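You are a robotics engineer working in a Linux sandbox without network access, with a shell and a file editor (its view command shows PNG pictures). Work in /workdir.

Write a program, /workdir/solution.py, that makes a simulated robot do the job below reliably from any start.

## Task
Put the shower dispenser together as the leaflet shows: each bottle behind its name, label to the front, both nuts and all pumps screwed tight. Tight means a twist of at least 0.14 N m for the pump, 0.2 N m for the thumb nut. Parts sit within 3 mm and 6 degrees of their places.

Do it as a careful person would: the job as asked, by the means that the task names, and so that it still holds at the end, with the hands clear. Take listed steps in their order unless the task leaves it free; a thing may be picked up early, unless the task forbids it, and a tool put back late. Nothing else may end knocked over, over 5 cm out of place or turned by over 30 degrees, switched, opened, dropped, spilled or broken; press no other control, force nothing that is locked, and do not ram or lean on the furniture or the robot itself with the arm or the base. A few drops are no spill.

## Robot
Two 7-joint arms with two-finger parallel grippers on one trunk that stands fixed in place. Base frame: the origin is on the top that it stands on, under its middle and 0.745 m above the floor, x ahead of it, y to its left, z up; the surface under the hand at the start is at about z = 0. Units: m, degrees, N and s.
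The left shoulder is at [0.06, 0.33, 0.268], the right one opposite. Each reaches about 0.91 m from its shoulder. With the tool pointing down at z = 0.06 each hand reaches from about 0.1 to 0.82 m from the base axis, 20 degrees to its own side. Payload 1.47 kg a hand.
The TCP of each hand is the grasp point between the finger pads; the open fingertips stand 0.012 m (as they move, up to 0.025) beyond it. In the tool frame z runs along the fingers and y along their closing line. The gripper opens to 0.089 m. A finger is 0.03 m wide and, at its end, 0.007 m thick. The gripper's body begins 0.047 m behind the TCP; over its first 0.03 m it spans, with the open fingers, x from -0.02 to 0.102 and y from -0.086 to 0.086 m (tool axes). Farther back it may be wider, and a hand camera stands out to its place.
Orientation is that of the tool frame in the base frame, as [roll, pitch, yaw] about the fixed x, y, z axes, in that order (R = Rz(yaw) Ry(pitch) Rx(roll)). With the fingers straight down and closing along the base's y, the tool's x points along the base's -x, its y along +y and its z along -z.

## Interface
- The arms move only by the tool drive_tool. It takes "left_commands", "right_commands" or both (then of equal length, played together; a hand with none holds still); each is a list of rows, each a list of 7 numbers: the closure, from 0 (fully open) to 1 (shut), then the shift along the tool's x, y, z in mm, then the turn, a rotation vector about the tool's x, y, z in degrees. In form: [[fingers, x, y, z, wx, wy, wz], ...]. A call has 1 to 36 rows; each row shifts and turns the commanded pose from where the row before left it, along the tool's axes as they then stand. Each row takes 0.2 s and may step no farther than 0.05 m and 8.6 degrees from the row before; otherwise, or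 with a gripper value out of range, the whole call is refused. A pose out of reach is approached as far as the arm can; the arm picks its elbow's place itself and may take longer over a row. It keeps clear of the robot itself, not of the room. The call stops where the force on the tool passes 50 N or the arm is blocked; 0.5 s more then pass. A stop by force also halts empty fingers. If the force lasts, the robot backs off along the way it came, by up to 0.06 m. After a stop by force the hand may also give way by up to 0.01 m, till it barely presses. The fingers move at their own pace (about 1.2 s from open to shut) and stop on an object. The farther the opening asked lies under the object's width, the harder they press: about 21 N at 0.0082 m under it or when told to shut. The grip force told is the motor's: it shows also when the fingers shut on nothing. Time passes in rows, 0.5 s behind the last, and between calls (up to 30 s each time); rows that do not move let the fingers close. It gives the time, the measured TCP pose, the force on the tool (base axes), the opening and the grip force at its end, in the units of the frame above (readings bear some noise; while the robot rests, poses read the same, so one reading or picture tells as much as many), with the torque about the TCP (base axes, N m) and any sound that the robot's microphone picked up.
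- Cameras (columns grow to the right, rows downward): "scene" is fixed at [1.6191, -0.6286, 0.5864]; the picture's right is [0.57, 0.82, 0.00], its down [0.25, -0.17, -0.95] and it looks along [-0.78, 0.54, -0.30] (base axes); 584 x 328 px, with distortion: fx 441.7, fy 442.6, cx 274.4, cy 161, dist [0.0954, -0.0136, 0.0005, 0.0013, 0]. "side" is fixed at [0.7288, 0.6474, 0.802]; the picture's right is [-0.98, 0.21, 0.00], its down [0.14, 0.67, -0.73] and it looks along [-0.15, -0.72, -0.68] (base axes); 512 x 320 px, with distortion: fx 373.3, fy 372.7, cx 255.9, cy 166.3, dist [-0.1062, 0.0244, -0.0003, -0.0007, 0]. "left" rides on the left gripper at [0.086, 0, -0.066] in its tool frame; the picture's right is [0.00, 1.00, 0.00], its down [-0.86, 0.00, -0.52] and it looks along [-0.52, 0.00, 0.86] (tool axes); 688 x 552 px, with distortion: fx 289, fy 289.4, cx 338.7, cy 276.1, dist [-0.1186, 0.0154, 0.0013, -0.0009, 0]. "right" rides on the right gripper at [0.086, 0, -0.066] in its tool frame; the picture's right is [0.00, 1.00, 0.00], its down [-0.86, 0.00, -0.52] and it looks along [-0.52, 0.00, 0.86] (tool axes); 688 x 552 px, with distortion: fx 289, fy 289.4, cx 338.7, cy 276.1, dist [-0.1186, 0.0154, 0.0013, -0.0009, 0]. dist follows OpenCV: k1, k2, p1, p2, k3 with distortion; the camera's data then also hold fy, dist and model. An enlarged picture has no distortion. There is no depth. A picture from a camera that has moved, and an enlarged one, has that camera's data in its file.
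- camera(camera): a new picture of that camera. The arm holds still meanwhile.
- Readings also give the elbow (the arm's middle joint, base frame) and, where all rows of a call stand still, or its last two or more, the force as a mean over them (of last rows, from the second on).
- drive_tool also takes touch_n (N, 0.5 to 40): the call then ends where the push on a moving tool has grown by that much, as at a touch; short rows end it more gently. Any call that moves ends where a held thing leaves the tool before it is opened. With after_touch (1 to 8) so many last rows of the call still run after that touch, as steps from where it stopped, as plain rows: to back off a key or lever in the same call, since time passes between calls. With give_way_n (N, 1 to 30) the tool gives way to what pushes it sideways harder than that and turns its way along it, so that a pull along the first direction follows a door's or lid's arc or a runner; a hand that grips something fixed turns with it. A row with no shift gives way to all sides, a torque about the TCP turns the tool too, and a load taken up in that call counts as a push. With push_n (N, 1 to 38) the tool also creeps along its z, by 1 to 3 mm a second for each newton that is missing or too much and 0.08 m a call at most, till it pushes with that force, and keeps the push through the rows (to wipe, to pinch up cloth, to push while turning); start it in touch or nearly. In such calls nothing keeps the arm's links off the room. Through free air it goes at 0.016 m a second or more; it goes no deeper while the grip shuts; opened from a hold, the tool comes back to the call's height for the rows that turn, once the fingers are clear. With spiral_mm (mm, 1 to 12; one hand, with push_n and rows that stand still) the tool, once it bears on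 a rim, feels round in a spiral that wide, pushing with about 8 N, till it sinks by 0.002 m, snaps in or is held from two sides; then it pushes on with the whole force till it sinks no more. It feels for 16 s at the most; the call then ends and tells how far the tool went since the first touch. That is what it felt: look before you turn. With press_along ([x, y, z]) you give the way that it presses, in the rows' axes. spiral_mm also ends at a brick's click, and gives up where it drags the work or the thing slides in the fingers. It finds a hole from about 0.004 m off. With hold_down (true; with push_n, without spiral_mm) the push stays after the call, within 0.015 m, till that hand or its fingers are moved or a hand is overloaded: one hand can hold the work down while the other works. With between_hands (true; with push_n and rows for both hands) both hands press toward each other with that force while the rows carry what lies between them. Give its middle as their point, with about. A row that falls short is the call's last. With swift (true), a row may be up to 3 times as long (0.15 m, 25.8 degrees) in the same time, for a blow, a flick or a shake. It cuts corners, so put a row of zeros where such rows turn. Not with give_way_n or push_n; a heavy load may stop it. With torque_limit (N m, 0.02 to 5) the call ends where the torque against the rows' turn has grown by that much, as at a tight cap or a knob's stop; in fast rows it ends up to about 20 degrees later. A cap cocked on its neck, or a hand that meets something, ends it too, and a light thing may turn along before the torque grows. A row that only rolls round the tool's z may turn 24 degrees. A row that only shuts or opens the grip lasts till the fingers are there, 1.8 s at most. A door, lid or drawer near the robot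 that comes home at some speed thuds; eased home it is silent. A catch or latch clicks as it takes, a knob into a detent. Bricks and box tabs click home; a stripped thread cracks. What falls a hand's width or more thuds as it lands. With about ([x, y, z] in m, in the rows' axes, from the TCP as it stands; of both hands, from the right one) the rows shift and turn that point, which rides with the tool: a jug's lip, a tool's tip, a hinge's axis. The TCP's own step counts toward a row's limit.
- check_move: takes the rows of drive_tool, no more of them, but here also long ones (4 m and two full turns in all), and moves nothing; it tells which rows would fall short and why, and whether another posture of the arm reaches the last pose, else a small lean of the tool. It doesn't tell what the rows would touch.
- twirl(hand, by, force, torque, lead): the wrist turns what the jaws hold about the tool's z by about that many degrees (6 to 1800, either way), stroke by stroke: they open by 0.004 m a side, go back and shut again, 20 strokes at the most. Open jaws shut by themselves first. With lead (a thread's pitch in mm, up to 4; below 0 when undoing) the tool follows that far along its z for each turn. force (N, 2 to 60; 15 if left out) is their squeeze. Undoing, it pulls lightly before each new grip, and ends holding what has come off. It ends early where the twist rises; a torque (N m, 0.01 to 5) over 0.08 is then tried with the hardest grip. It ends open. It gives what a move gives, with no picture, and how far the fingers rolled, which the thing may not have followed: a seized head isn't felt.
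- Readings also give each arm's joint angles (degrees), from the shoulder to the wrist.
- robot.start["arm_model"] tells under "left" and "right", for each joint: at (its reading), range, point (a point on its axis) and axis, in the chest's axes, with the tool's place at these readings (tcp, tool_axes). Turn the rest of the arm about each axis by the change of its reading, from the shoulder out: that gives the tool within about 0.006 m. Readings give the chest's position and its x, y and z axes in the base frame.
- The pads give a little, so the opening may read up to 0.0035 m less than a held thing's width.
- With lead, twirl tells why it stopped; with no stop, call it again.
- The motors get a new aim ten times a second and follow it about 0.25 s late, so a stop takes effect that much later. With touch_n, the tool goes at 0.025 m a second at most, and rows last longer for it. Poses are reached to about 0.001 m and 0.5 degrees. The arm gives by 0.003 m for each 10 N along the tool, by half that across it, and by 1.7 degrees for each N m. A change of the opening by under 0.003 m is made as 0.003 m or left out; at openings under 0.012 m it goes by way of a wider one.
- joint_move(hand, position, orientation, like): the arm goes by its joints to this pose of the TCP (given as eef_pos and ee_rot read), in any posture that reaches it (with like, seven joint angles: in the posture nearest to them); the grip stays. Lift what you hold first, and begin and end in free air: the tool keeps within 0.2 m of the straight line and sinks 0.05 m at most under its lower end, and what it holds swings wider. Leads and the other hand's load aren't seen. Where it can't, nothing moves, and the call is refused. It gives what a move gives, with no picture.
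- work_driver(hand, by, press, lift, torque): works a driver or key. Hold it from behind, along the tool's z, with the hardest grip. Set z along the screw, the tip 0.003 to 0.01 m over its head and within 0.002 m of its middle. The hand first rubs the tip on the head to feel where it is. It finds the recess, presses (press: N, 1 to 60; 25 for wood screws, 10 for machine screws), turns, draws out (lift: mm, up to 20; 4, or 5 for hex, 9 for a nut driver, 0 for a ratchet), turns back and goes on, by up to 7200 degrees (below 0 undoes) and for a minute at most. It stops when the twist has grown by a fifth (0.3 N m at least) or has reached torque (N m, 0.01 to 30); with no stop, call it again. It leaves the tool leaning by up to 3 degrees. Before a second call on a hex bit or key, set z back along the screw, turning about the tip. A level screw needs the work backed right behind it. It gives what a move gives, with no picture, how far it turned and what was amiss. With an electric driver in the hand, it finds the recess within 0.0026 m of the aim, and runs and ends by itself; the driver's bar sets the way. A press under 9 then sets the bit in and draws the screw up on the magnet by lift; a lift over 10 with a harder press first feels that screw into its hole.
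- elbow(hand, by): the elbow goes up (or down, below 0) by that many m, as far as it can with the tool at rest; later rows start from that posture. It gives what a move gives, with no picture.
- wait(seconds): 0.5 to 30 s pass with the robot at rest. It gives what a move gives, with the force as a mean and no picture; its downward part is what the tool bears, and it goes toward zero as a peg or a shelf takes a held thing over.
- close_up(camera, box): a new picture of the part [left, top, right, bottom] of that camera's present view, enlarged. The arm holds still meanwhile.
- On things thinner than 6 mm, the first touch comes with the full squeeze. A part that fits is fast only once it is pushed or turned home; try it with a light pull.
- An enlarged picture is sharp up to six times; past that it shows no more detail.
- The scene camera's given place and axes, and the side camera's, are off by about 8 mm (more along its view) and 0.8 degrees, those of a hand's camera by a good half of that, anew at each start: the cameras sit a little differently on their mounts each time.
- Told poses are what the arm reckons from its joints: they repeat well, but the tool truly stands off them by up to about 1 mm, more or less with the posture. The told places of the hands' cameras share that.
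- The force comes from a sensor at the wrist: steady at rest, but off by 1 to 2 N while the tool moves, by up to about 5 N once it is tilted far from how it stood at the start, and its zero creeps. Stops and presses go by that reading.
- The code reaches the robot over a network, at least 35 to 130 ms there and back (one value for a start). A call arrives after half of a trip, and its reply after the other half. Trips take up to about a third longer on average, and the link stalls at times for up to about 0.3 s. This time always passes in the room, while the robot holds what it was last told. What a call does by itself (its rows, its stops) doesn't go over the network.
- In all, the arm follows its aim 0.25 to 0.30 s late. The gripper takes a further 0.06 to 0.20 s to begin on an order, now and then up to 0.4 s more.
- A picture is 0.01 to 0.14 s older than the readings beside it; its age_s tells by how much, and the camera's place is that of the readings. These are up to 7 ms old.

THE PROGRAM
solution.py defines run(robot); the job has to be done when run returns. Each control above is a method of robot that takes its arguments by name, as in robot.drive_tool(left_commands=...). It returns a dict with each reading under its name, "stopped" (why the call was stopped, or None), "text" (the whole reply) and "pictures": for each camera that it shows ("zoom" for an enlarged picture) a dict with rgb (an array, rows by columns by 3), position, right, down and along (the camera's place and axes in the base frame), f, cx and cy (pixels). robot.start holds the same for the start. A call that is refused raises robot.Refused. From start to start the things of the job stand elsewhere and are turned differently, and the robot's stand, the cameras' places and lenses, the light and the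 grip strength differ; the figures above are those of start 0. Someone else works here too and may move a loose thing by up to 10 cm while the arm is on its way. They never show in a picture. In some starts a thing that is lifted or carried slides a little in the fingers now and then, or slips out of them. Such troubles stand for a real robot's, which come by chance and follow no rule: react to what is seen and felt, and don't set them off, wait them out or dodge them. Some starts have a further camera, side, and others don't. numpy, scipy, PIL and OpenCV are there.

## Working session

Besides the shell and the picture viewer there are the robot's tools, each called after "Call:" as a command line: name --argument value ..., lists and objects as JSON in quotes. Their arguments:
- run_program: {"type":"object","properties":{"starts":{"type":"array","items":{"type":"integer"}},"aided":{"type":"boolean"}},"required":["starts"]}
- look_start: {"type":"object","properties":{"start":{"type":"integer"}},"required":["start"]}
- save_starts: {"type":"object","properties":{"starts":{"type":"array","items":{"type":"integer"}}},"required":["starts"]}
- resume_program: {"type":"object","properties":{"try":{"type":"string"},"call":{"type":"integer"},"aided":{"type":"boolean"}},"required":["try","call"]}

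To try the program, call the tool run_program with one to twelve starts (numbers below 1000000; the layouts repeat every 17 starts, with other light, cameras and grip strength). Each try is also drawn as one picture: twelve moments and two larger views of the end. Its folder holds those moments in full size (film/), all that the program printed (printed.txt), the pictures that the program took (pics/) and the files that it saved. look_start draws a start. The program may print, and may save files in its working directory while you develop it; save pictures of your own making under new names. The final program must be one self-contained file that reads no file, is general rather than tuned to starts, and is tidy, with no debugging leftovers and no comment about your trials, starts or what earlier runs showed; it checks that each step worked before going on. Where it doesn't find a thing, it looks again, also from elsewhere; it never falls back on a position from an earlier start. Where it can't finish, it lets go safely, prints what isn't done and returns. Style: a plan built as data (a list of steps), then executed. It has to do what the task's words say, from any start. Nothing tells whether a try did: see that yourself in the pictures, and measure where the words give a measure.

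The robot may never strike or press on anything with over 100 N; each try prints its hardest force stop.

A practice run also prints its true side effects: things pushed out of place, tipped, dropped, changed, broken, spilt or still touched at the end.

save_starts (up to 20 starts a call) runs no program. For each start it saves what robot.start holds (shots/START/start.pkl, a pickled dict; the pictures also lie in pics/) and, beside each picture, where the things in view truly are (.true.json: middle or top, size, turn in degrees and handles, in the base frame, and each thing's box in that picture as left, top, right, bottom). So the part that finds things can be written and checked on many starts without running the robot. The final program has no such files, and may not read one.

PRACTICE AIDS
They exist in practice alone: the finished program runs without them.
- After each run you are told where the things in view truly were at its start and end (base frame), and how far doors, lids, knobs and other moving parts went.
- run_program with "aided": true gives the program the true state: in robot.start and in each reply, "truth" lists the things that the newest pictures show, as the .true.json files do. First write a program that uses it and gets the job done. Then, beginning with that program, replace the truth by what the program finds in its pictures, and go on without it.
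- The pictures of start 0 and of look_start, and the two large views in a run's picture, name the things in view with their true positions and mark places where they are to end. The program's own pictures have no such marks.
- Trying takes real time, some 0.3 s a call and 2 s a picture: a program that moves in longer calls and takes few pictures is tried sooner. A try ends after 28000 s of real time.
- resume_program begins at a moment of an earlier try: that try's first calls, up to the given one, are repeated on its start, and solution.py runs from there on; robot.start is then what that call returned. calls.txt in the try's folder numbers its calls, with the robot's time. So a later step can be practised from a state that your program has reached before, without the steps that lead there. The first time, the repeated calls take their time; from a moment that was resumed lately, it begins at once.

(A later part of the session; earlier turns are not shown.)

```bash
cd /workdir && cat src/f_hands.py
```

```text
# ---------------------------------------------------------------- picking up and setting down

@dataclass(frozen=True)
class Handle:
    """How a kind of part is gripped, and the heights over its seat that matter when it is set down."""
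    width: float
    play: float
    lowest: float
    lowest_aslant: float
    lined_up: float
    first_touch: float
    slack: float
    spiral_mm: float


HANDLES = {
    "bottle": Handle(2 * NECK_RADIUS, 0.026, 0.1065, 0.107, 0.050, 0.032, 0.006, 3),
    "bar": Handle(2 * BAR_HALF[0], 0.018, -0.004, 0, 0.045, 0.032, 0.008, 2),
    "nut": Handle(2 * NUT_RADIUS, 0.017, 0.003, 0.001, 0.030, 0.013, 0.0035, 3),
    "pump": Handle(2 * COLLAR_RADIUS, 0.016, 0.0035, -0.003, 0.125, 0.012, 0.003, 4),
}
ALL_ROUND = tuple(range(-180, 180, 15))
GRIP_YAWS = {"bottle": ALL_ROUND, "bar": (-90, 90), "nut": ALL_ROUND, "pump": (0, 180)}
LEANS = (0, 10, -10, 20, -20, 30, -30)

# Further places by which a lying part can be shifted, each with the width there.
SPARE_GRIPS = {
    "bottle": [((0, 0, z), 2 * BOTTLE_HALF) for z in (0.025, 0.055, 0.085)],
    "bar": [((0, y, 0.002), 2 * BAR_HALF[0]) for y in (-0.115, 0.115)],
    "nut": [((0, 0, NUT_HEIGHT / 2), NUT_HEIGHT)],
    "pump": [((0, 0, z), 2 * TUBE_RADIUS) for z in np.arange(-0.08, -0.015, 0.01)],
}
PARKING = {"left": np.array([0.28, 0.30, 0.42]), "right": np.array([0.30, -0.42, 0.40])}
LOOKING_HEIGHT = 0.32
EASY = 5

# Where the hand passes, as steps back along the fingers and up from its grip.
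WAY_IN = ((0, 0), (0.02, 0), (0.05, 0), (0.075, 0), (0.075, 0.05))
PICK_PATH = (*WAY_IN, (0, 0.03), (0, 0.06), (0, 0.1))
SHIFT_PATH = (*WAY_IN, (0.025, 0.03), (0.025, 0.06))
PLACE_PATH = ((0, 0), (0, 0.03), (0.06, 0))


def hold_of(kind, yaw, lean=0.0, aslant=False):
    """The tool's pose in the frame of the part that it holds."""
    handle, angle = HANDLES[kind], np.radians(lean)
    height = (handle.lowest_aslant if aslant else handle.lowest) + 0.008 * np.cos(angle) + 0.015 * abs(np.sin(angle))
    return tool_pose((0, 0, height), yaw, (0, lean, 0)) @ pose((0, 0, 0.008 - fingertip_reach(handle.width)))


def holds_of(part, shifting):
    """Ways to hold a part as it rests: how awkward each is, the hold, and the width between the fingers."""
    kind, width = part.kind, HANDLES[part.kind].width
    if not fallen(part):
        for yaw, lean in product(GRIP_YAWS[kind], LEANS):
            yield abs(lean) / 7 + (yaw / 50) ** 2 * (kind == "bottle"), hold_of(kind, yaw, lean), width
    elif overturned(part):
        for yaw, lean in product(ALL_ROUND, LEANS if shifting else (60,)):
            yield 0, upside_down(NUT_HEIGHT) @ hold_of(kind, yaw, lean, aslant=True), width
    else:
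        for roll, slant, side in product((0, 20, -20), (30, 45, 60, 75, 90), (0, 1)):
            hold = hold_of(kind, bearing(part.frame[2]) + roll + 180 * side, slant * (2 * side - 1), aslant=True)
            yield abs(roll) / 12 + (kind == "nut" and slant == 45), hold, width
    if shifting:
        yield from spare_holds(part)


def spare_holds(part):
    """Holds that are good only for shifting a part out of a tight place."""
    kind, into = part.kind, inverse(part.frame)
    lengthwise = part.frame[:3, 1 if kind == "bar" else 2]
    if abs(lengthwise[2]) < (0.65 if kind == "pump" else 0.4):
        rolls = (0, 8, -8, 16, -16) if kind in ("pump", "bar") else (0,)
        for (point, width), turn, lean, roll in product(SPARE_GRIPS[kind], (0, 180), range(-35, 36, 5), rolls):
            tool = tool_pose(apply(part.frame, point), bearing(lengthwise) + turn + 90 * (kind == "nut"), (roll, lean, 0))
            awkward = 1 + 15 * norm(np.subtract(point, HEARTS[kind])) + abs(roll) / 12 + abs(lean) / 40
            yield awkward, into @ backed(tool, fingertip_reach(width) - 0.006), width
    elif nut_on_end(part):
        # The leading corners of the pads reach in close to a wall, and a little way under a shelf.
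        width = HANDLES[kind].width
        for yaw, lean, aside in product(ALL_ROUND, (-33, -25, -12, 12, 25), (0.008, 0.013, 0.018, 0.021, 0.024)):
            tool = tool_pose(heart(part), yaw, (0, lean, 0)) @ pose((-aside * np.sign(lean), 0, 0))
            yield 4 + (aside / 0.008) ** 2, into @ backed(tool, fingertip_reach(width) - 0.006), width


def off_the_floor(part, hold, width):
    """The hold, raised as far as the fingertips need to clear what the part lies on."""
    floor = max(underside(part.kind, part.frame), 0)
    if not fallen(part):
        floor = min(floor, BOARD_TOP)
    tips = apply(part.frame @ hold, fingertips(width))
    return inverse(part.frame) @ raised(part.frame @ hold, max(0, floor + 0.001 - tips[:, 2].min()))


@cache
def hand_above_tips(opening):
    points = hand_points(opening)
    return points[points[:, 2] < fingertip_reach(opening) - 0.012]


def backed(tool, distance):
    return tool @ pose((0, 0, -distance))


@dataclass
class Grasp:
    part: Part
    arm: Arm
    hold: np.ndarray
    width: float
    goal: np.ndarray
    cost: float
    origin: np.ndarray = None

    @property
    def place(self):
        return self.goal @ self.hold

    @property
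    def firm(self):
        return max(self.width - 0.005, 0.001) < self.arm.opening < self.width + 0.005

    @property
    def opening(self):
        return self.width + HANDLES[self.part.kind].play


class Hands:
    """The two arms; one works while the other is parked."""

    def __init__(self, link, bench):
        self.bench = bench
        self.arms = [Arm(link, "right"), Arm(link, "left")]
        self.grasp, self.failed_picks = None, []

    def use(self, arm):
        for other in self.arms:
            if other is not arm:
                self.park(other)

    def park(self, arm):
        spot = PARKING[arm.name]
        if norm(arm.position - spot) > 0.02:
            self.travel(arm, tool_pose(spot, arm.azimuth(spot)))

    def nearest(self, spot):
        """The arm that reaches this spot at ease, by preference the one already at work."""
        return max(self.arms, key=lambda arm: min(arm.spare_reach(tool_pose(spot, 0)), 0.05)
                   + 0.2 * min(arm.side * spot[1], -0.05) - 0.01 * norm(arm.position - spot))

    def own_body(self, arm, parked=False):
        """Rough boxes round the trunk and the other hand."""
        other = next(other for other in self.arms if other is not arm)
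        tool = tool_pose(PARKING[other.name], other.azimuth(PARKING[other.name])) if parked else other.tool
        return [Box(np.eye(4), (-0.1, -0.05, 0), (0.125, 0.05, 0.6)), Box(tool, (-0.07, -0.1, -0.5), (0.12, 0.1, 0.03))]

    def obstacles(self, arm, without=None, parked=False):
        return self.bench.obstacles(without) + self.own_body(arm, parked)

    def travel(self, arm, target):
        """Rise enough to clear everything, cross over and come down. Far or sharply turning moves
        go by the joints, which keeps the elbow up; with a load, only the turning ones do."""
        points, load = hand_points(max(arm.opening, FULL_OPENING * (1 - arm.closure))), self.grasp
        if load:
            points = np.vstack([points, apply(inverse(load.hold), outline(load.part.kind))])
        things, body = self.bench.obstacles(load and load.part), self.own_body(arm)
        start, best = arm.aim, (-np.inf, 0, [])
        by_joints = max(leant(start), leant(target)) > 35 and norm(turn_of(inverse(start) @ target)) > 20
        by_joints |= not load and (arm.strayed or norm((target - start)[:2, 3]) > 0.15)
        lowest = min(start[2, 3], target[2, 3], 0.36)
        if by_joints:
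            lowest = 0.36 if load and load.part.kind != "nut" else LOOKING_HEIGHT
        for height in np.arange(lowest, 0.40, 0.015):
            first, last = (arm.within_reach(raised(tool, max(0, height - tool[2, 3]))) for tool in (start, target))
            legs = [first, *arm.detour(first, last), last]
            passing = [apply(tool, points) for tool in arm.sweep(legs[1:], first) or [last]]
            room, elbow_room = (min(clearance(cloud, boxes, 0.015) for cloud in passing) for boxes in (things, body))
            # The arm keeps clear of the robot by itself, so that counts for less.
            if room + elbow_room / 10 > best[0] + 0.001:
                best = (room + elbow_room / 10, room, legs)
            if min(room, elbow_room) > 0.014:
                break
        _, room, legs = best
        if room < 0:
            raise Setback(f"the {arm.name} hand finds no free way")
        pace = {"speed": 0.15} if load else {"speed": 0.3, "brisk": True}
        if not by_joints:
            arm.move(*legs, *[target] * bool(load), **pace)
        else:
            try:
                arm.move(legs[0], **pace)
            except Setback:
                if load or arm.position[2] < 0.28:
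                    raise
            if load:
                arm.swing(arm.within_reach(tool_pose(legs[-1][:3, 3], tool_yaw(legs[-1]))))
            arm.swing(legs[-1])
        if not arm.stands_at(target):
            arm.move(target, speed=0.15 if load else 0.2)

    def look_around(self, centre, arm=None, back=0.07, zoom=1):
        """Views of a spot from four sides, from above everything."""
        spot = np.r_[centre[:2], LOOKING_HEIGHT]
        arm, views = arm or self.nearest(spot), []
        self.use(arm)
        arm.set_opening(FULL_OPENING)
        for turn in np.array([-135, -45, 45, 135]) * (-1 if arm.wrist_turn(arm.aim) > 0 else 1):
            stand = apply(upright(spot, arm.azimuth(spot) + turn), (back, 0, 0))
            tool = arm.within_reach(tool_pose(stand, arm.azimuth(stand) + turn))
            if arm.reaches(tool) and clearance(apply(tool, hand_points(FULL_OPENING)), self.obstacles(arm)) > 0.012:
                self.travel(arm, tool)
                views.append(arm.look(centre, zoom))
        return views

    def look_at_front(self, bottle):
        """A view of a standing bottle's front face, from close above it."""
        eye = apply(bottle.frame, (0.11, 0, 0.27))
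        for lean, turn, arm in product((0, 20, 35), (0, 35, -35), sorted(self.arms, key=lambda arm: -arm.side * eye[1])):
            tool = tool_pose(eye, heading(bottle.frame) + turn, (0, lean, 0)) @ pose(-CAMERA)
            points = apply(tool, hand_points(FULL_OPENING))
            if arm.reaches(tool) and clearance(points, self.obstacles(arm, parked=True)) > 0.012:
                self.use(arm)
                arm.set_opening(FULL_OPENING)
                self.travel(arm, tool)
                return arm.look()
        raise Setback(f"no hand can look at that face of the {bottle.name}")

    def options(self, part, goals, shifting_holds):
        """Each grasp that has both the part and one of the goals in reach."""
        lying, righting = fallen(part), fallen(part) and not shifting_holds
        turns = range(0, 360, 30) if righting else (0, 180) if part.kind == "bar" else (0,)
        for (awkward, hold, width), arm in product(shifting_holds or holds_of(part, shifting=False), self.arms):
            hold, setting = off_the_floor(part, hold, width), np.eye(4)
            pick = part.frame @ hold
            if leant(pick) > 66 or not (arm.reaches(pick) and arm.reaches(raised(pick, 0.15))):
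                continue
            if righting and overturned(part):
                # One hold cannot turn a nut right over, so it is first laid on its side.
                setting = resting("nut", tool_pose((0, 0, 0), 0, (0, -30, 0)) @ inverse(hold))
            awkward += 4 * max(0, -arm.side * pick[1, 3]) + 3 * sum(
                other is arm and np.abs(failed - pick).max() < 0.3 for other, failed in self.failed_picks)
            for (rank, goal), turn in product(enumerate(goals), turns):
                if part.kind == "nut" and not lying and not shifting_holds:
                    goal = upright(goal[:3, 3], arm.azimuth(goal[:3, 3]) - tool_yaw(hold))
                grasp = Grasp(part, arm, hold, width, goal @ pose(turn=(0, 0, turn)) @ setting, awkward + 0.1 * rank)
                place = grasp.place
                if leant(place) < 66 and arm.reaches(place) and arm.reaches(raised(place, 0.13)):
                    spare = min(map(arm.spare_reach, (pick, raised(pick, 0.15), place, raised(place, 0.13))))
                    grasp.cost += 60 * max(0, (0.06 if righting else 0.02) - spare)
                    grasp.cost += abs(wrap(tool_yaw(place) - tool_yaw(pick))) / 180 + sum(
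                        (arm.wrist_turn(tool) / 170) ** 2 + lying * (leant(tool) / 50) ** 2 for tool in (pick, place))
                    yield grasp

    def best_grasp(self, part, goals, shifting_holds=(), limit=np.inf):
        """The least awkward grasp that leaves hand and arm room where the part is and where it goes, or None."""
        boxes = {arm: self.obstacles(arm, part, parked=True) for arm in self.arms}
        best, rooms = None, {}

        def room_along(grasp, tool, path):
            arm, key = grasp.arm, (grasp.arm, tool.tobytes())
            if key not in rooms:
                rooms[key] = clearance(arm.forearm_points(tool), boxes[arm], 0.012) if fallen(part) else 0.012
                for back, up in path:
                    if rooms[key] > 0.002:
                        points = apply(raised(backed(tool, back), up), hand_above_tips(grasp.opening))
                        rooms[key] = clearance(points, boxes[arm], rooms[key])
            return rooms[key]

        for grasp in sorted(self.options(part, goals, shifting_holds), key=lambda grasp: grasp.cost):
            if grasp.cost >= limit:
                break
            pick = part.frame @ grasp.hold
            room = room_along(grasp, pick, SHIFT_PATH if shifting_holds else PICK_PATH)
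            if room > 0.002:
                room = min(room, room_along(grasp, grasp.place, PLACE_PATH))
                stubbed = clearance(apply(pick, fingertips(grasp.opening)), boxes[grasp.arm]) < -0.001
                grasp.cost += (0.012 - room) * 400 + 12 * stubbed
            if room > 0.002 and grasp.cost < limit:
                best, limit = grasp, grasp.cost
        return best

    def shifting_grasp(self, part, limit):
        """A grasp that shifts the part to where its next move is less awkward than the limit, or toward there."""
        def usable(way):
            hold = way[1]
            return self.best_grasp(part, [backed(part.frame @ hold, 0.025) @ inverse(hold)], [way])

        holds = list(islice(filter(usable, sorted(holds_of(part, shifting=True), key=lambda way: way[0])), 100))
        if not holds:
            return None
        rests, places, better = part.frame, self.bench.resting_places(part), []
        for frame in places:
            part.frame = frame
            trial = self.best_grasp(part, self.bench.next_places(part)[:2], limit=limit)
            better += [(trial.cost, frame)] if trial else []
            if sum(cost < EASY - 1 for cost, _ in better) == 8:
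                break
        part.frame = rests
        if not better:
            return None
        goals = [frame for _, frame in sorted(better, key=lambda place: place[0])[:12]]

        def way_left(frame):
            return norm((frame - goals[0])[:2, 3])

        halfway = sorted((frame for frame in places if way_left(frame) < way_left(rests) - 0.08), key=way_left)
        return self.best_grasp(part, goals, holds) or self.best_grasp(part, halfway[::len(halfway) // 60 + 1], holds)

    def take(self, grasp):
        """Pick the part up from where it is seen to be just before."""
        part, arm, expected = grasp.part, grasp.arm, grasp.part.frame
        self.failed_picks.append((arm, part.frame @ grasp.hold))
        self.use(arm)
        arm.set_opening(grasp.opening)
        self.travel(arm, backed(part.frame @ grasp.hold, 0.075))
        match = self.bench.recheck(part, [arm.look()])
        if norm(part.frame[:3, 3] - expected[:3, 3]) > 0.008 or match < (0.62 if part.last_seen is None else 0.35):
            self.bench.lose(part)
            raise Setback(f"the {part.name} is not where it was seen")
        pick = part.frame @ grasp.hold
        arm.move(backed(pick, 0.07))
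        unloaded = arm.read("contact_force")[2]
        if arm.approach(pick, touch=5) and norm(arm.position - pick[:3, 3]) > 0.005:
            self.bench.lose(part)
            raise Setback(f"the fingers met something on the way to the {part.name}")
        arm.grip()
        if not grasp.firm:
            self.bench.lose(part)
            raise Setback(f"the fingers did not close on the {part.name}")
        across = apply(inverse(arm.tool), heart(part))[1]
        grasp.origin, grasp.hold = part.frame, inverse(part.frame) @ arm.tool @ pose((0, across, 0))
        if part.kind in THREADS and not fallen(part) and part.frame[2, 3] > BOARD_TOP + POST_TOP:
            self.free_from_thread(grasp, unloaded)
        self.grasp = grasp
        self.bench.fitted.discard(part)

    def free_from_thread(self, grasp, unloaded):
        """A part that has caught on its thread comes off only when it is turned back to the start and then pulled."""
        arm, axis = grasp.arm, pose(grasp.part.frame[:3, 3])
        arm.drive(arm.rows_through([axis @ pose(turn=(0, 0, 24)) @ inverse(axis) @ arm.aim], 0.02, 15), torque_limit=0.1)
        arm.drive(arm.rows_through([raised(arm.aim, 0.01)], 0.002, 15) + [np.zeros(6)] * 3)
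        if arm.read("contact_force")[2] < unloaded - 2:
            arm.move(raised(arm.aim, -0.01), speed=0.02)
            self.bench.lose(grasp.part)
            raise Setback(f"{grasp.part.name} does not come off its thread")

    def keep_hold(self):
        """Make sure that the load is still in the fingers, and note where it is."""
        grasp = self.grasp
        grasp.part.frame = grasp.arm.tool @ inverse(grasp.hold)
        if not grasp.firm:
            raise Setback(f"the {grasp.part.name} slipped out of the fingers")

    def draw_out(self):
        """Draw the load sideways from under whatever would be in the way of lifting the hand or the load."""
        grasp, arm = self.grasp, self.grasp.arm
        boxes, heights = self.bench.obstacles(grasp.part), np.arange(0, 0.15, 0.015)
        hand = np.vstack([apply(raised(arm.aim, height), hand_above_tips(grasp.width)) for height in heights])
        load = np.vstack([apply(raised(grasp.part.frame, height), outline(grasp.part.kind)) for height in heights[2:]])
        shifts = np.vstack([np.zeros(3), *[ring(radius, 0.002, 12) for radius in (0.01, 0.02, 0.03, 0.04)]])
        for swept, shift in product((np.vstack([hand, load]), hand), shifts):
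            if clearance(swept + shift, boxes) > 0.002:
                arm.approach(pose(shift) @ arm.aim, touch=5)
                return
        if arm.approach(raised(arm.aim, 0.12), touch=8):
            raise Setback(f"the {grasp.part.name} cannot be lifted from where it lies")

    def carry(self):
        """Lift the load clear and bring it over its goal."""
        grasp = self.grasp
        arm, kind = grasp.arm, grasp.part.kind
        standing_pump = kind == "pump" and not fallen(grasp.part)
        if fallen(grasp.part) or kind == "nut":
            self.draw_out()
        arm.move(raised(arm.aim, TUBE_LENGTH + 0.015 if standing_pump else 0.03), speed=0.08)
        self.keep_hold()
        self.travel(arm, raised(grasp.place, HANDLES[kind].lined_up))

    def look_at_load(self):
        """See how the load now sits in the fingers; returns the view."""
        grasp = self.grasp
        self.keep_hold()
        view = grasp.arm.look()
        self.bench.in_fingers(grasp.part, view, grasp.arm.tool)
        grasp.hold = inverse(grasp.part.frame) @ grasp.arm.tool
        return view

    def thread_tube(self):
        """Feel a pump's tube into the opening under it, then let the collar down toward its seat."""
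        grasp, arm = self.grasp, self.grasp.arm
        for aside in ((0, 0), (0.006, 0), (-0.006, 0), (0, 0.006), (0, -0.006), (0.012, 0), (-0.012, 0)):
            place = pose(upright((0, 0, 0), tool_yaw(grasp.place))[:3, :2] @ aside) @ grasp.place
            arm.move(raised(place, TUBE_LENGTH + 0.014), speed=0.08)
            touched = (arm.approach(raised(place, TUBE_LENGTH - 0.008), touch=2)
                       or arm.approach(raised(grasp.place, 0.04), touch=5))
            self.keep_hold()
            if not touched:
                return
            arm.move(raised(arm.aim, 0.008))
        raise Setback(f"the tube of {grasp.part.name} does not go in")

    def lower(self, feel=True):
        """Set the load down by touch; tells whether it reached its goal."""
        grasp, arm = self.grasp, self.grasp.arm
        handle = HANDLES[grasp.part.kind]
        arm.move(raised(grasp.place, handle.first_touch), speed=0.08)
        arm.approach(raised(grasp.place, -0.004), touch=3, speed=0.015)
        self.keep_hold()
        if feel and arm.position[2] - grasp.place[2, 3] > handle.slack:
            downward = arm.aim[:3, :3].T @ -UP
            arm.drive([np.zeros(6)] * 3, push_n=4, spiral_mm=handle.spiral_mm, press_along=downward.tolist())
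            self.keep_hold()
        return arm.position[2] - grasp.place[2, 3] < handle.slack

    def release(self):
        grasp, arm = self.grasp, self.grasp.arm
        grasp.part.frame, self.grasp, self.failed_picks = grasp.goal, None, []
        arm.grip(grasp.width + 0.012)
        arm.move(backed(arm.aim, 0.06))

    def set_aside(self, goal):
        """Bring the load to a plain standing place and leave it there."""
        grasp = self.grasp
        grasp.goal = goal
        self.carry()
        self.look_at_load()
        if grasp.part.kind == "pump" and tilt(goal) < 25:
            self.thread_tube()
        self.lower(feel=False)
        self.release()
        self.bench.lose(grasp.part)

    def let_go(self):
        """After a setback: put a load back, open the fingers and draw back."""
        grasp = self.grasp
        if grasp and grasp.firm:
            try:
                self.set_aside(grasp.origin if tilt(grasp.origin) < 25 else grasp.goal)
            except Setback:
                if self.grasp and grasp.firm:
                    grasp.arm.approach(raised(grasp.arm.aim, -grasp.arm.position[2]), touch=3)
        if self.grasp:
            self.bench.lose(grasp.part, grasp.arm.tool @ inverse(grasp.hold))
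            self.grasp = None
        for arm in self.arms:
            if arm.closure > 0.9:
                arm.grip(arm.opening + 0.014)
            if arm.position[2] < 0.25:
                arm.drive(arm.rows_through([arm.within_reach(backed(arm.aim, 0.06))], 0.08, 30))
```

```bash
cd /workdir && cat src/g_job.py; cat dev_log.py dev_noscrew.py dev_stage.py
```

```text
# ---------------------------------------------------------------- the job

STROKE = 270


class Job:
    def __init__(self, robot):
        self.link = Link(robot)
        self.bench = Bench()
        self.hands = Hands(self.link, self.bench)
        self.views = [View(robot.start["pictures"][arm.name], arm) for arm in self.hands.arms
                      if arm.name in robot.start["pictures"]]
        self.overviews = cycle([(0.45, 0.0), (0.45, -0.25), (0.45, 0.25)])

    def find_holder(self):
        """Find the holder, and let both cameras learn their true places from it."""
        bench = self.bench
        views, self.views = self.views or self.hands.look_around(next(self.overviews)), []
        for view in views:
            view.lens.board = Lens().board * np.percentile(view.rgb[view.clear > 0], 65) / 125
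            view.renew()
        bench.holder.frame = bench.spot_holder(views)
        if bench.holder.frame is None:
            raise Setback("the holder is not in sight")
        views = []
        for arm in self.hands.arms:
            views += self.hands.look_around(bench.holder.frame[:3, 3] + (0, 0.05 * arm.side, 0), arm, back=0.02)
        if not bench.calibrate(views):
            raise Setback("the holder and its name plates are not seen clearly")
        self.views = views

    def find_parts(self):
        bench = self.bench
        for part in bench.parts.values():
            part.frame = None
        for names, side in ((PUMPS, 1), (BOTTLES, -1)):
            group = [bench.parts[name] for name in names]
            spots = [part.frame[:3, 3] for part in group if bench.find(part, self.views)]
            views = self.hands.look_around(np.mean(spots or [apply(bench.holder.frame, (0, 0.25 * side, 0))], axis=0))
            self.views += views
            for part in group:
                part.frame = None
            for part in group:
                bench.find(part, views)
        for part in bench.parts.values():
            if part.frame is None and not bench.find(part, self.views):
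                self.search(part)
            elif part.kind == "bottle":
                self.find_label(part, self.views)
        bench.settle(self.views)

    def find_label(self, bottle, views):
        """Look at the faces of a standing bottle that are in doubt, until it is clear which one bears the label."""
        for _ in range(4):
            if self.bench.turn_to_label(bottle, views):
                return
            views = views + [self.hands.look_at_front(bottle)]
        raise Setback(f"the label of the {bottle.name} is not to be found")

    def search(self, part):
        """Look for a part round where it was last, then over the whole board; returns the wide views that show it."""
        bench = self.bench
        if part.frame is not None:
            bench.lose(part)
        hints = []
        centres = [apply(bench.holder.frame, (0.05, y, 0)) for y in (0, -0.25, 0.25)]
        if part.last_seen is not None:
            hints = [part.last_seen, bench.goal(part)]
            centres.insert(0, part.last_seen[:3, 3])
        for centre in centres:
            views = self.hands.look_around(centre)
            if not bench.find(part, views, hints, any_rest=True):
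                continue
            zoom = ZOOMS[part.kind]
            if zoom > 1 or norm((heart(part) - centre)[:2]) > 0.06:
                closer = self.hands.look_around(heart(part), back=0.1, zoom=zoom)
                if not bench.find(part, closer, [part.frame], any_rest=True, sure=0.95):
                    continue
                views += closer if zoom == 1 else []
            if part.kind == "bottle" and not fallen(part):
                try:
                    self.find_label(part, views)
                except Setback:
                    bench.lose(part)
                    raise
            return views
        raise Setback(f"the {part.name} is not to be found")

    def grasp_for_goal(self, part):
        """A grasp that takes the part to its goal. If it is hemmed in or has fallen, it is first shifted or stood up."""
        bench, hands = self.bench, self.hands
        for _ in range(7):
            grasp = hands.best_grasp(part, bench.next_places(part))
            if grasp and not fallen(part):
                return grasp
            if not grasp or grasp.cost > EASY:
                grasp = hands.shifting_grasp(part, grasp.cost - 2 if grasp else np.inf) or grasp
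            if not grasp:
                break
            hands.take(grasp)
            hands.set_aside(grasp.goal)
            self.search(part)
        bench.lose(part)
        raise Setback(f"no hand can get the {part.name} to its place")

    def fit_part(self, name):
        """Bring a part to its place: a bottle into its pocket, the bar, a nut or a pump onto its thread."""
        bench, hands, part = self.bench, self.hands, self.bench.parts[name]
        if bench.holder_in_doubt:
            bench.regain_holder(hands.look_around(bench.holder.frame[:3, 3]))
        if part.frame is None:
            for other in bench.disturbed(part, self.search(part)):
                self.search(other)
        if not bench.in_place(part):
            grasp, part.screwed = self.grasp_for_goal(part), 0.0
            hands.take(grasp)
            hands.carry()
            self.seat(grasp)
            hands.release()
            self.check(part, grasp.arm, bench.in_place)
        bench.fitted.add(part)

    def seat(self, grasp):
        """Line the load up with its place, by sight, and set it down there."""
        bench, hands, part = self.bench, self.hands, grasp.part
        turn = pose(turn=(0, 0, heading(inverse(bench.goal(part)) @ grasp.goal)))
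        for _ in range(3):
            bench.follow_holder([hands.look_at_load()])
            grasp.goal = bench.goal(part) @ turn
            if part.kind == "pump":
                if grasp.arm.position[2] - grasp.place[2, 3] > TUBE_LENGTH:
                    hands.thread_tube()
                bench.follow_neck(part, hands.look_at_load())
                grasp.goal = bench.goal(part)
            if hands.lower():
                return
            grasp.arm.move(raised(grasp.arm.aim, 0.025), speed=0.08)
        raise Setback(f"the {part.name} does not go down on its seat")

    def check(self, part, arm, as_it_should):
        """Look at a part from just above it and, if that leaves a doubt, from all sides."""
        bench, view = self.bench, arm.look()
        bench.follow_holder([view])
        spread = (0.003, 0.003, 0.002, 0, 0, 0 if part.kind == "nut" else 3)
        if bench.recheck(part, [view], spread) < 0.5 or not as_it_should(part):
            self.search(part)
        if not as_it_should(part):
            raise Setback(f"the {part.name} does not sit as it should")

    def screw(self, name):
        """Turn a nut or a pump down its thread, stroke by stroke, and tighten it."""
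        part = self.bench.parts[name]
        self.fit_part(name)
        thread, arm = THREADS[part.kind], self.hands.nearest(part.frame[:3, 3])
        self.hover(arm, part)
        if self.bench.recheck(part, [arm.look()], (0.002, 0.002, 0.0003, 0, 0, 3 * (part.kind == "pump"))) < 0.4:
            self.search(part)
            self.fit_part(name)
            self.hover(arm, part)
        snug = False
        while part.screwed < thread.travel + 400:
            room = self.grip_for_stroke(arm, part)
            if not snug:
                fast = int(np.clip(thread.travel - 60 - part.screwed, 0, room) // 18)
                snug = self.twist(arm, part, [18] * fast + [4] * int((room - 18 * fast) // 4), torque_limit=0.12)
            elif self.twist(arm, part, [1.5] * 36, torque_limit=thread.twist):
                # The wrist swings back a little where it stops; the fingers slip before this pull can do harm.
                self.twist(arm, part, [3] * (thread.last_pull // 3))
                break
            else:
                snug = False
        else:
            raise Setback(f"{name} does not come tight")
        arm.grip(HANDLES[part.kind].width + 0.012)
        arm.move(raised(arm.aim, 0.06))
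        self.check(part, arm, self.bench.screwed_down)
        self.bench.fitted.add(part)

    def hover(self, arm, part):
        self.hands.use(arm)
        arm.set_opening(HANDLES[part.kind].width + 0.012)
        self.hands.travel(arm, raised(self.stroke_start(arm, part)[0], 0.055))

    def stroke_start(self, arm, part):
        """The grip on a threaded part that has the wrist far back and spares a nozzle, and its yaw."""
        yaw = arm.azimuth(part.frame[:3, 3]) + STROKE / 2
        if part.kind == "pump":
            yaw = min(yaw, heading(part.frame) + 15 + 180 * np.floor((yaw + 15 - heading(part.frame)) / 180))
        return upright(part.frame[:3, 3], 0) @ hold_of(part.kind, yaw), yaw

    def grip_for_stroke(self, arm, part):
        """Take a fresh grip on a threaded part; gives the turn that the wrist then has room for."""
        width, (tool, yaw) = HANDLES[part.kind].width, self.stroke_start(arm, part)
        hovering = arm.position[2] - tool[2, 3] > 0.02
        if not hovering:
            arm.grip(width + 0.012)
        if part.kind == "nut" and not hovering:
            arm.move(tool, brisk=True)
        else:
            arm.move(raised(arm.aim, 0 if hovering else 0.042), raised(tool, 0.042), brisk=True)
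            if arm.approach(tool, touch=5):
                raise Setback(f"the fingers met something beside {part.name}")
        arm.grip()
        if abs(arm.opening - width) > 0.005:
            self.bench.lose(part)
            raise Setback(f"the fingers did not close on {part.name}")
        return yaw - arm.azimuth(part.frame[:3, 3]) + STROKE / 2

    def twist(self, arm, part, steps, **options):
        """Turn the gripped part clockwise, following its thread down; tells whether the twist stopped that."""
        thread, yaw = THREADS[part.kind], arm.yaw
        left = max(0, thread.travel - part.screwed)
        sinking = np.diff(np.minimum(np.cumsum([0, *steps]), left)) / 360 * thread.pitch
        stopped = arm.drive([np.array([0, 0, down, 0, 0, step]) for down, step in zip(sinking, steps)], **options)
        turn = yaw - arm.yaw
        part.frame = part.frame @ pose((0, 0, -min(turn, left) / 360 * thread.pitch), (0, 0, -turn))
        part.screwed += turn
        return stopped is not None

    def inspect(self):
        """Look the finished work over from all sides."""
        bench = self.bench
        views = self.hands.look_around(bench.holder.frame[:3, 3], back=0.04)
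        bench.follow_holder(views)
        matches = fit(views, dict.fromkeys(bench.parts.values(), (0.003, 0.003, 0.002, 0, 0, 3)), bench.known)
        amiss = [part.name for part, match in matches.items()
                 if match < 0.35 or not (bench.screwed_down if part.kind in THREADS else bench.in_place)(part)]
        if amiss:
            raise Setback("not seen in place: " + ", ".join(amiss))

    def clear_hands(self):
        for arm in self.hands.arms:
            self.hands.park(arm)


PLAN = [("find the holder", Job.find_holder), ("find the parts", Job.find_parts)]
PLAN += [(f"stand the {name} behind its name", Job.fit_part, name) for name in BOTTLES]
PLAN += [("lay the locking bar over the necks", Job.fit_part, "locking bar")]
PLAN += [step for name in NUTS + PUMPS
         for step in ((f"set {name} on its thread", Job.fit_part, name), (f"screw {name} tight", Job.screw, name))]
PLAN += [("look the work over", Job.inspect), ("clear the hands", Job.clear_hands)]
ATTEMPTS = 8


def carry_out(job, title, action, *arguments):
    """Try a step until it works; tells whether it did."""
    for _ in range(ATTEMPTS):
        try:
            action(job, *arguments)
            return True
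        except Setback as setback:
            print(f"{title}: {setback}")
        with suppress(Setback):
            job.hands.let_go()
    return False


def run(robot):
    job = Job(robot)
    for number, step in enumerate(PLAN):
        if not carry_out(job, *step):
            with suppress(Setback):
                job.clear_hands()
            print("Not done:", "; ".join(step[0] for step in PLAN[number:]))
            return
    print("The dispenser is put together.")


# ==== dev only
import json as _json, traceback as _tb, time as _time, sys as _sys, pickle as _pk
_count = [0]; _truth = [None]; _job = [None]
_act = Link.act
def _callers():
    f = _sys._getframe(2); out = []
    while f:
        if f.f_code.co_name not in ("look", "_logged", "run", "act", "wrapped"): out.append(f.f_code.co_name)
        if len(out) == 2: break
        f = f.f_back
    return "<".join(out)
def _logged(self, control, **arguments):
    _count[0] += 1
    log = open("log.txt", "a")
    try:
        r = _act(self, control, **arguments)
    except Setback as s:
        print(_count[0], control, "REFUSED", s, file=log); raise
    h = arguments.get("hand") or arguments.get("camera") or ("left" if "left_commands" in arguments else "right")
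    if r.get("pictures"):
        tag = _callers(); _truth[0] = r.get("truth")
        b = _job[0].bench
        with open("truth.jsonl", "a") as f:
            f.write(_json.dumps({"call": _count[0], "tag": tag, "cams": list(r["pictures"]), "cam": h, "truth": r.get("truth"),
                "state": {k: v for k, v in self.state.items() if k.startswith(h)},
                "lens": {a.name: [a.lens.frame, a.lens.board] for a in _job[0].hands.arms},
                "parts": {p.name: p.frame for p in b.known}, "pockets": b.pockets}, default=lambda o: np.asarray(o).tolist()) + "\n")
        print(_count[0], control, h, tag, file=log)
    elif h + "_eef_pos" in r:
        ex = [x for x in r["text"].split("\n") if not x.startswith(("t:", "left_", "right_", "chest", "left joints", "right joints"))]
        rows = arguments.get(h + "_commands", [])
        opts = {k: (np.round(np.array(v, float), 2).tolist()) for k, v in arguments.items() if not k.endswith("_commands") and k not in ("hand", "position", "orientation", "like")}
        print(_count[0], "%.0f" % r.get("t", 0), h[0], control[:5], len(rows), opts or "", r[h + "_eef_pos"], r[h + "_ee_rot"], "F", r[h + "_contact_force"], "M", r[h + "_moment"],
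              "op", r[h + "_opening"], r[h + "_finger_force"], "j", [round(x) for x in r[h + "_joint angles"]][::2], " | ".join(ex), file=log)
        if "leant" in r["text"] or "thud" in r["text"] or "crack" in r["text"]: print("NOTE", " | ".join(ex)[:150])
    return r
Link.act = _logged
_print = print
def print(*a, **k):
    if "file" not in k:
        _print(*a, file=open("log.txt", "a"))
        a = (f"[{_count[0]}]",) + a
    _print(*a, **k)
def _note(*a): _print("  #", *a, file=open("log.txt", "a"))
def _d(a, b):
    d = inverse(a) @ b; return np.round(np.r_[d[:3, 3] * 1000, turn_of(d)], 1).tolist()
_fit = fit; _last = [None]
def fit(*a, **k):
    r = _fit(*a, **k); _last[0] = {p.name: round(m, 2) for p, m in r.items()}; return r
def _wrap(cls, name, part_of):
    inner = getattr(cls, name)
    def wrapped(self, *a, **k):
        p = part_of(self, a); before = p.frame
        try: r = inner(self, *a, **k)
        except Setback: _note(name, p.name, "SETBACK", _last[0]); raise
        _note(name, p.name, r if r is None or isinstance(r, (bool, np.bool_)) else round(r, 2), _last[0],
              _d(before, p.frame) if before is not None and p.frame is not None else None if p.frame is None else ("at", _d(self.holder.frame, p.frame)))
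        return r
    setattr(cls, name, wrapped)
_wrap(Bench, "recheck", lambda s, a: a[0]); _wrap(Bench, "in_fingers", lambda s, a: a[0]); _wrap(Bench, "find", lambda s, a: a[0])
_wrap(Bench, "follow_holder", lambda s, a: s.holder); _wrap(Bench, "follow_neck", lambda s, a: s.bottle_under(a[0])); _wrap(Bench, "calibrate", lambda s, a: s.holder)
_init = Job.__init__
def _i(self, robot): _job[0] = self; _init(self, robot)
Job.__init__ = _i
def _titled(title, action):
    def go(job, *a):
        _note("STEP", title); action(job, *a)
        if title.startswith("screw"): _note("turned", round(job.bench.parts[a[0]].screwed))
    return go
PLAN = [(s[0], _titled(s[0], s[1]), *s[2:]) for s in PLAN]
_run = run
def run(robot):
    t0 = _time.time()
    try:
        _run(robot)
    except Exception:
        print(_tb.format_exc())
    b = _job[0].bench
    for p in b.known[1:]: _note("end", p.name, _d(b.holder.frame, p.frame))
    print("real time", round(_time.time() - t0), "cpu", round(_time.process_time()), "turned", [round(p.screwed) for p in b.parts.values() if p.screwed])
PLAN = [s for s in PLAN if s[1] not in (Job.screw, Job.inspect)]


# ==== dev only: stage a moved holder, nuts by the rack, and a pump caught at a wrong heading
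def _variant(job): return int(abs(job.link.robot.start["left_eef_pos"][0]) * 1e4) % 3
def stage_holder(job):
    bench, hands = job.bench, job.hands
    post = apply(bench.holder.frame, (0, 0.122, 0.115)); arm = hands.nearest(post); hands.use(arm)
    tool = tool_pose(post, heading(bench.holder.frame) + 90); arm.set_opening(0.04)
    hands.travel(arm, raised(tool, 0.08)); arm.approach(tool, touch=5); arm.grip()
    shift = bench.holder.frame[:3, :3] @ [(0.025, -0.01, 0), (-0.02, 0.015, 0), (0.012, 0.0, 0)][_variant(job)]
    arm.approach(pose(shift) @ arm.aim, touch=15); arm.grip(0.04); arm.move(raised(arm.aim, 0.08))
    print("STAGED holder shift", np.round(shift, 3).tolist())
def stage_nut(job, name, k):
    bench, hands = job.bench, job.hands; part = bench.parts[name]; real = part.frame
    for xy in [[(0.088, 0.252), (0.080, 0.243)], [(0.085, 0.258), (0.115, 0.247)], [(0.075, 0.245), (0.082, 0.261)]][_variant(job)][k:] + [(0.1, 0.24)]:
        target = pose(apply(bench.holder.frame, (*xy, 0)) - real[:3, 3]) @ real
        target = pose(apply(bench.rack.frame, (0.27 - xy[1], xy[0] - 0.045, 0) if heading(inverse(bench.holder.frame) @ bench.rack.frame) < 0 else (xy[1] - 0.27, 0.045 - xy[0], 0)) * (1, 1, 0) - real[:3, 3] * (1, 1, 0)) @ real
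        part.frame = target; plan = hands.shifting_grasp(part, np.inf); part.frame = real
        before = pose(bench.holder.frame[:3, 1] * -0.035) @ target
        g = plan and hands.best_grasp(part, [before], [(0, plan.hold, plan.width)])
        if g: break
    else: return print("no staging for", name)
    hands.take(g); hands.carry(); hands.lower(feel=False); g.goal = target
    g.arm.approach(raised(g.place, 0.001), touch=8); hands.release(); bench.lose(part, real)
    print("STAGED nut at", xy)
def stage_pump(job, name):
    bench, hands = job.bench, job.hands; part = bench.parts[name]
    g = hands.best_grasp(part, [bench.goal(part)]); hands.take(g); hands.carry(); job.seat(g)
    g.arm.drive([np.array([0, 0, 0.00003, 0, 0, 3.5])] * 4); hands.release(); bench.lose(part)
    print("STAGED pump turned in by 14 degrees")
_plan = []
for _s in PLAN:
    if _s[0].startswith("stand the shower"): _plan.append(("stage", stage_holder))
    if _s[0].startswith("set thumb nut"): _plan.append(("stage", stage_nut, _s[2], NUTS.index(_s[2])))
    if _s[0].startswith(("set pump 1", "set pump 2")): _plan.append(("stage", stage_pump, _s[2]))
    _plan.append(_s)
PLAN = _plan
ATTEMPTS = 4
```

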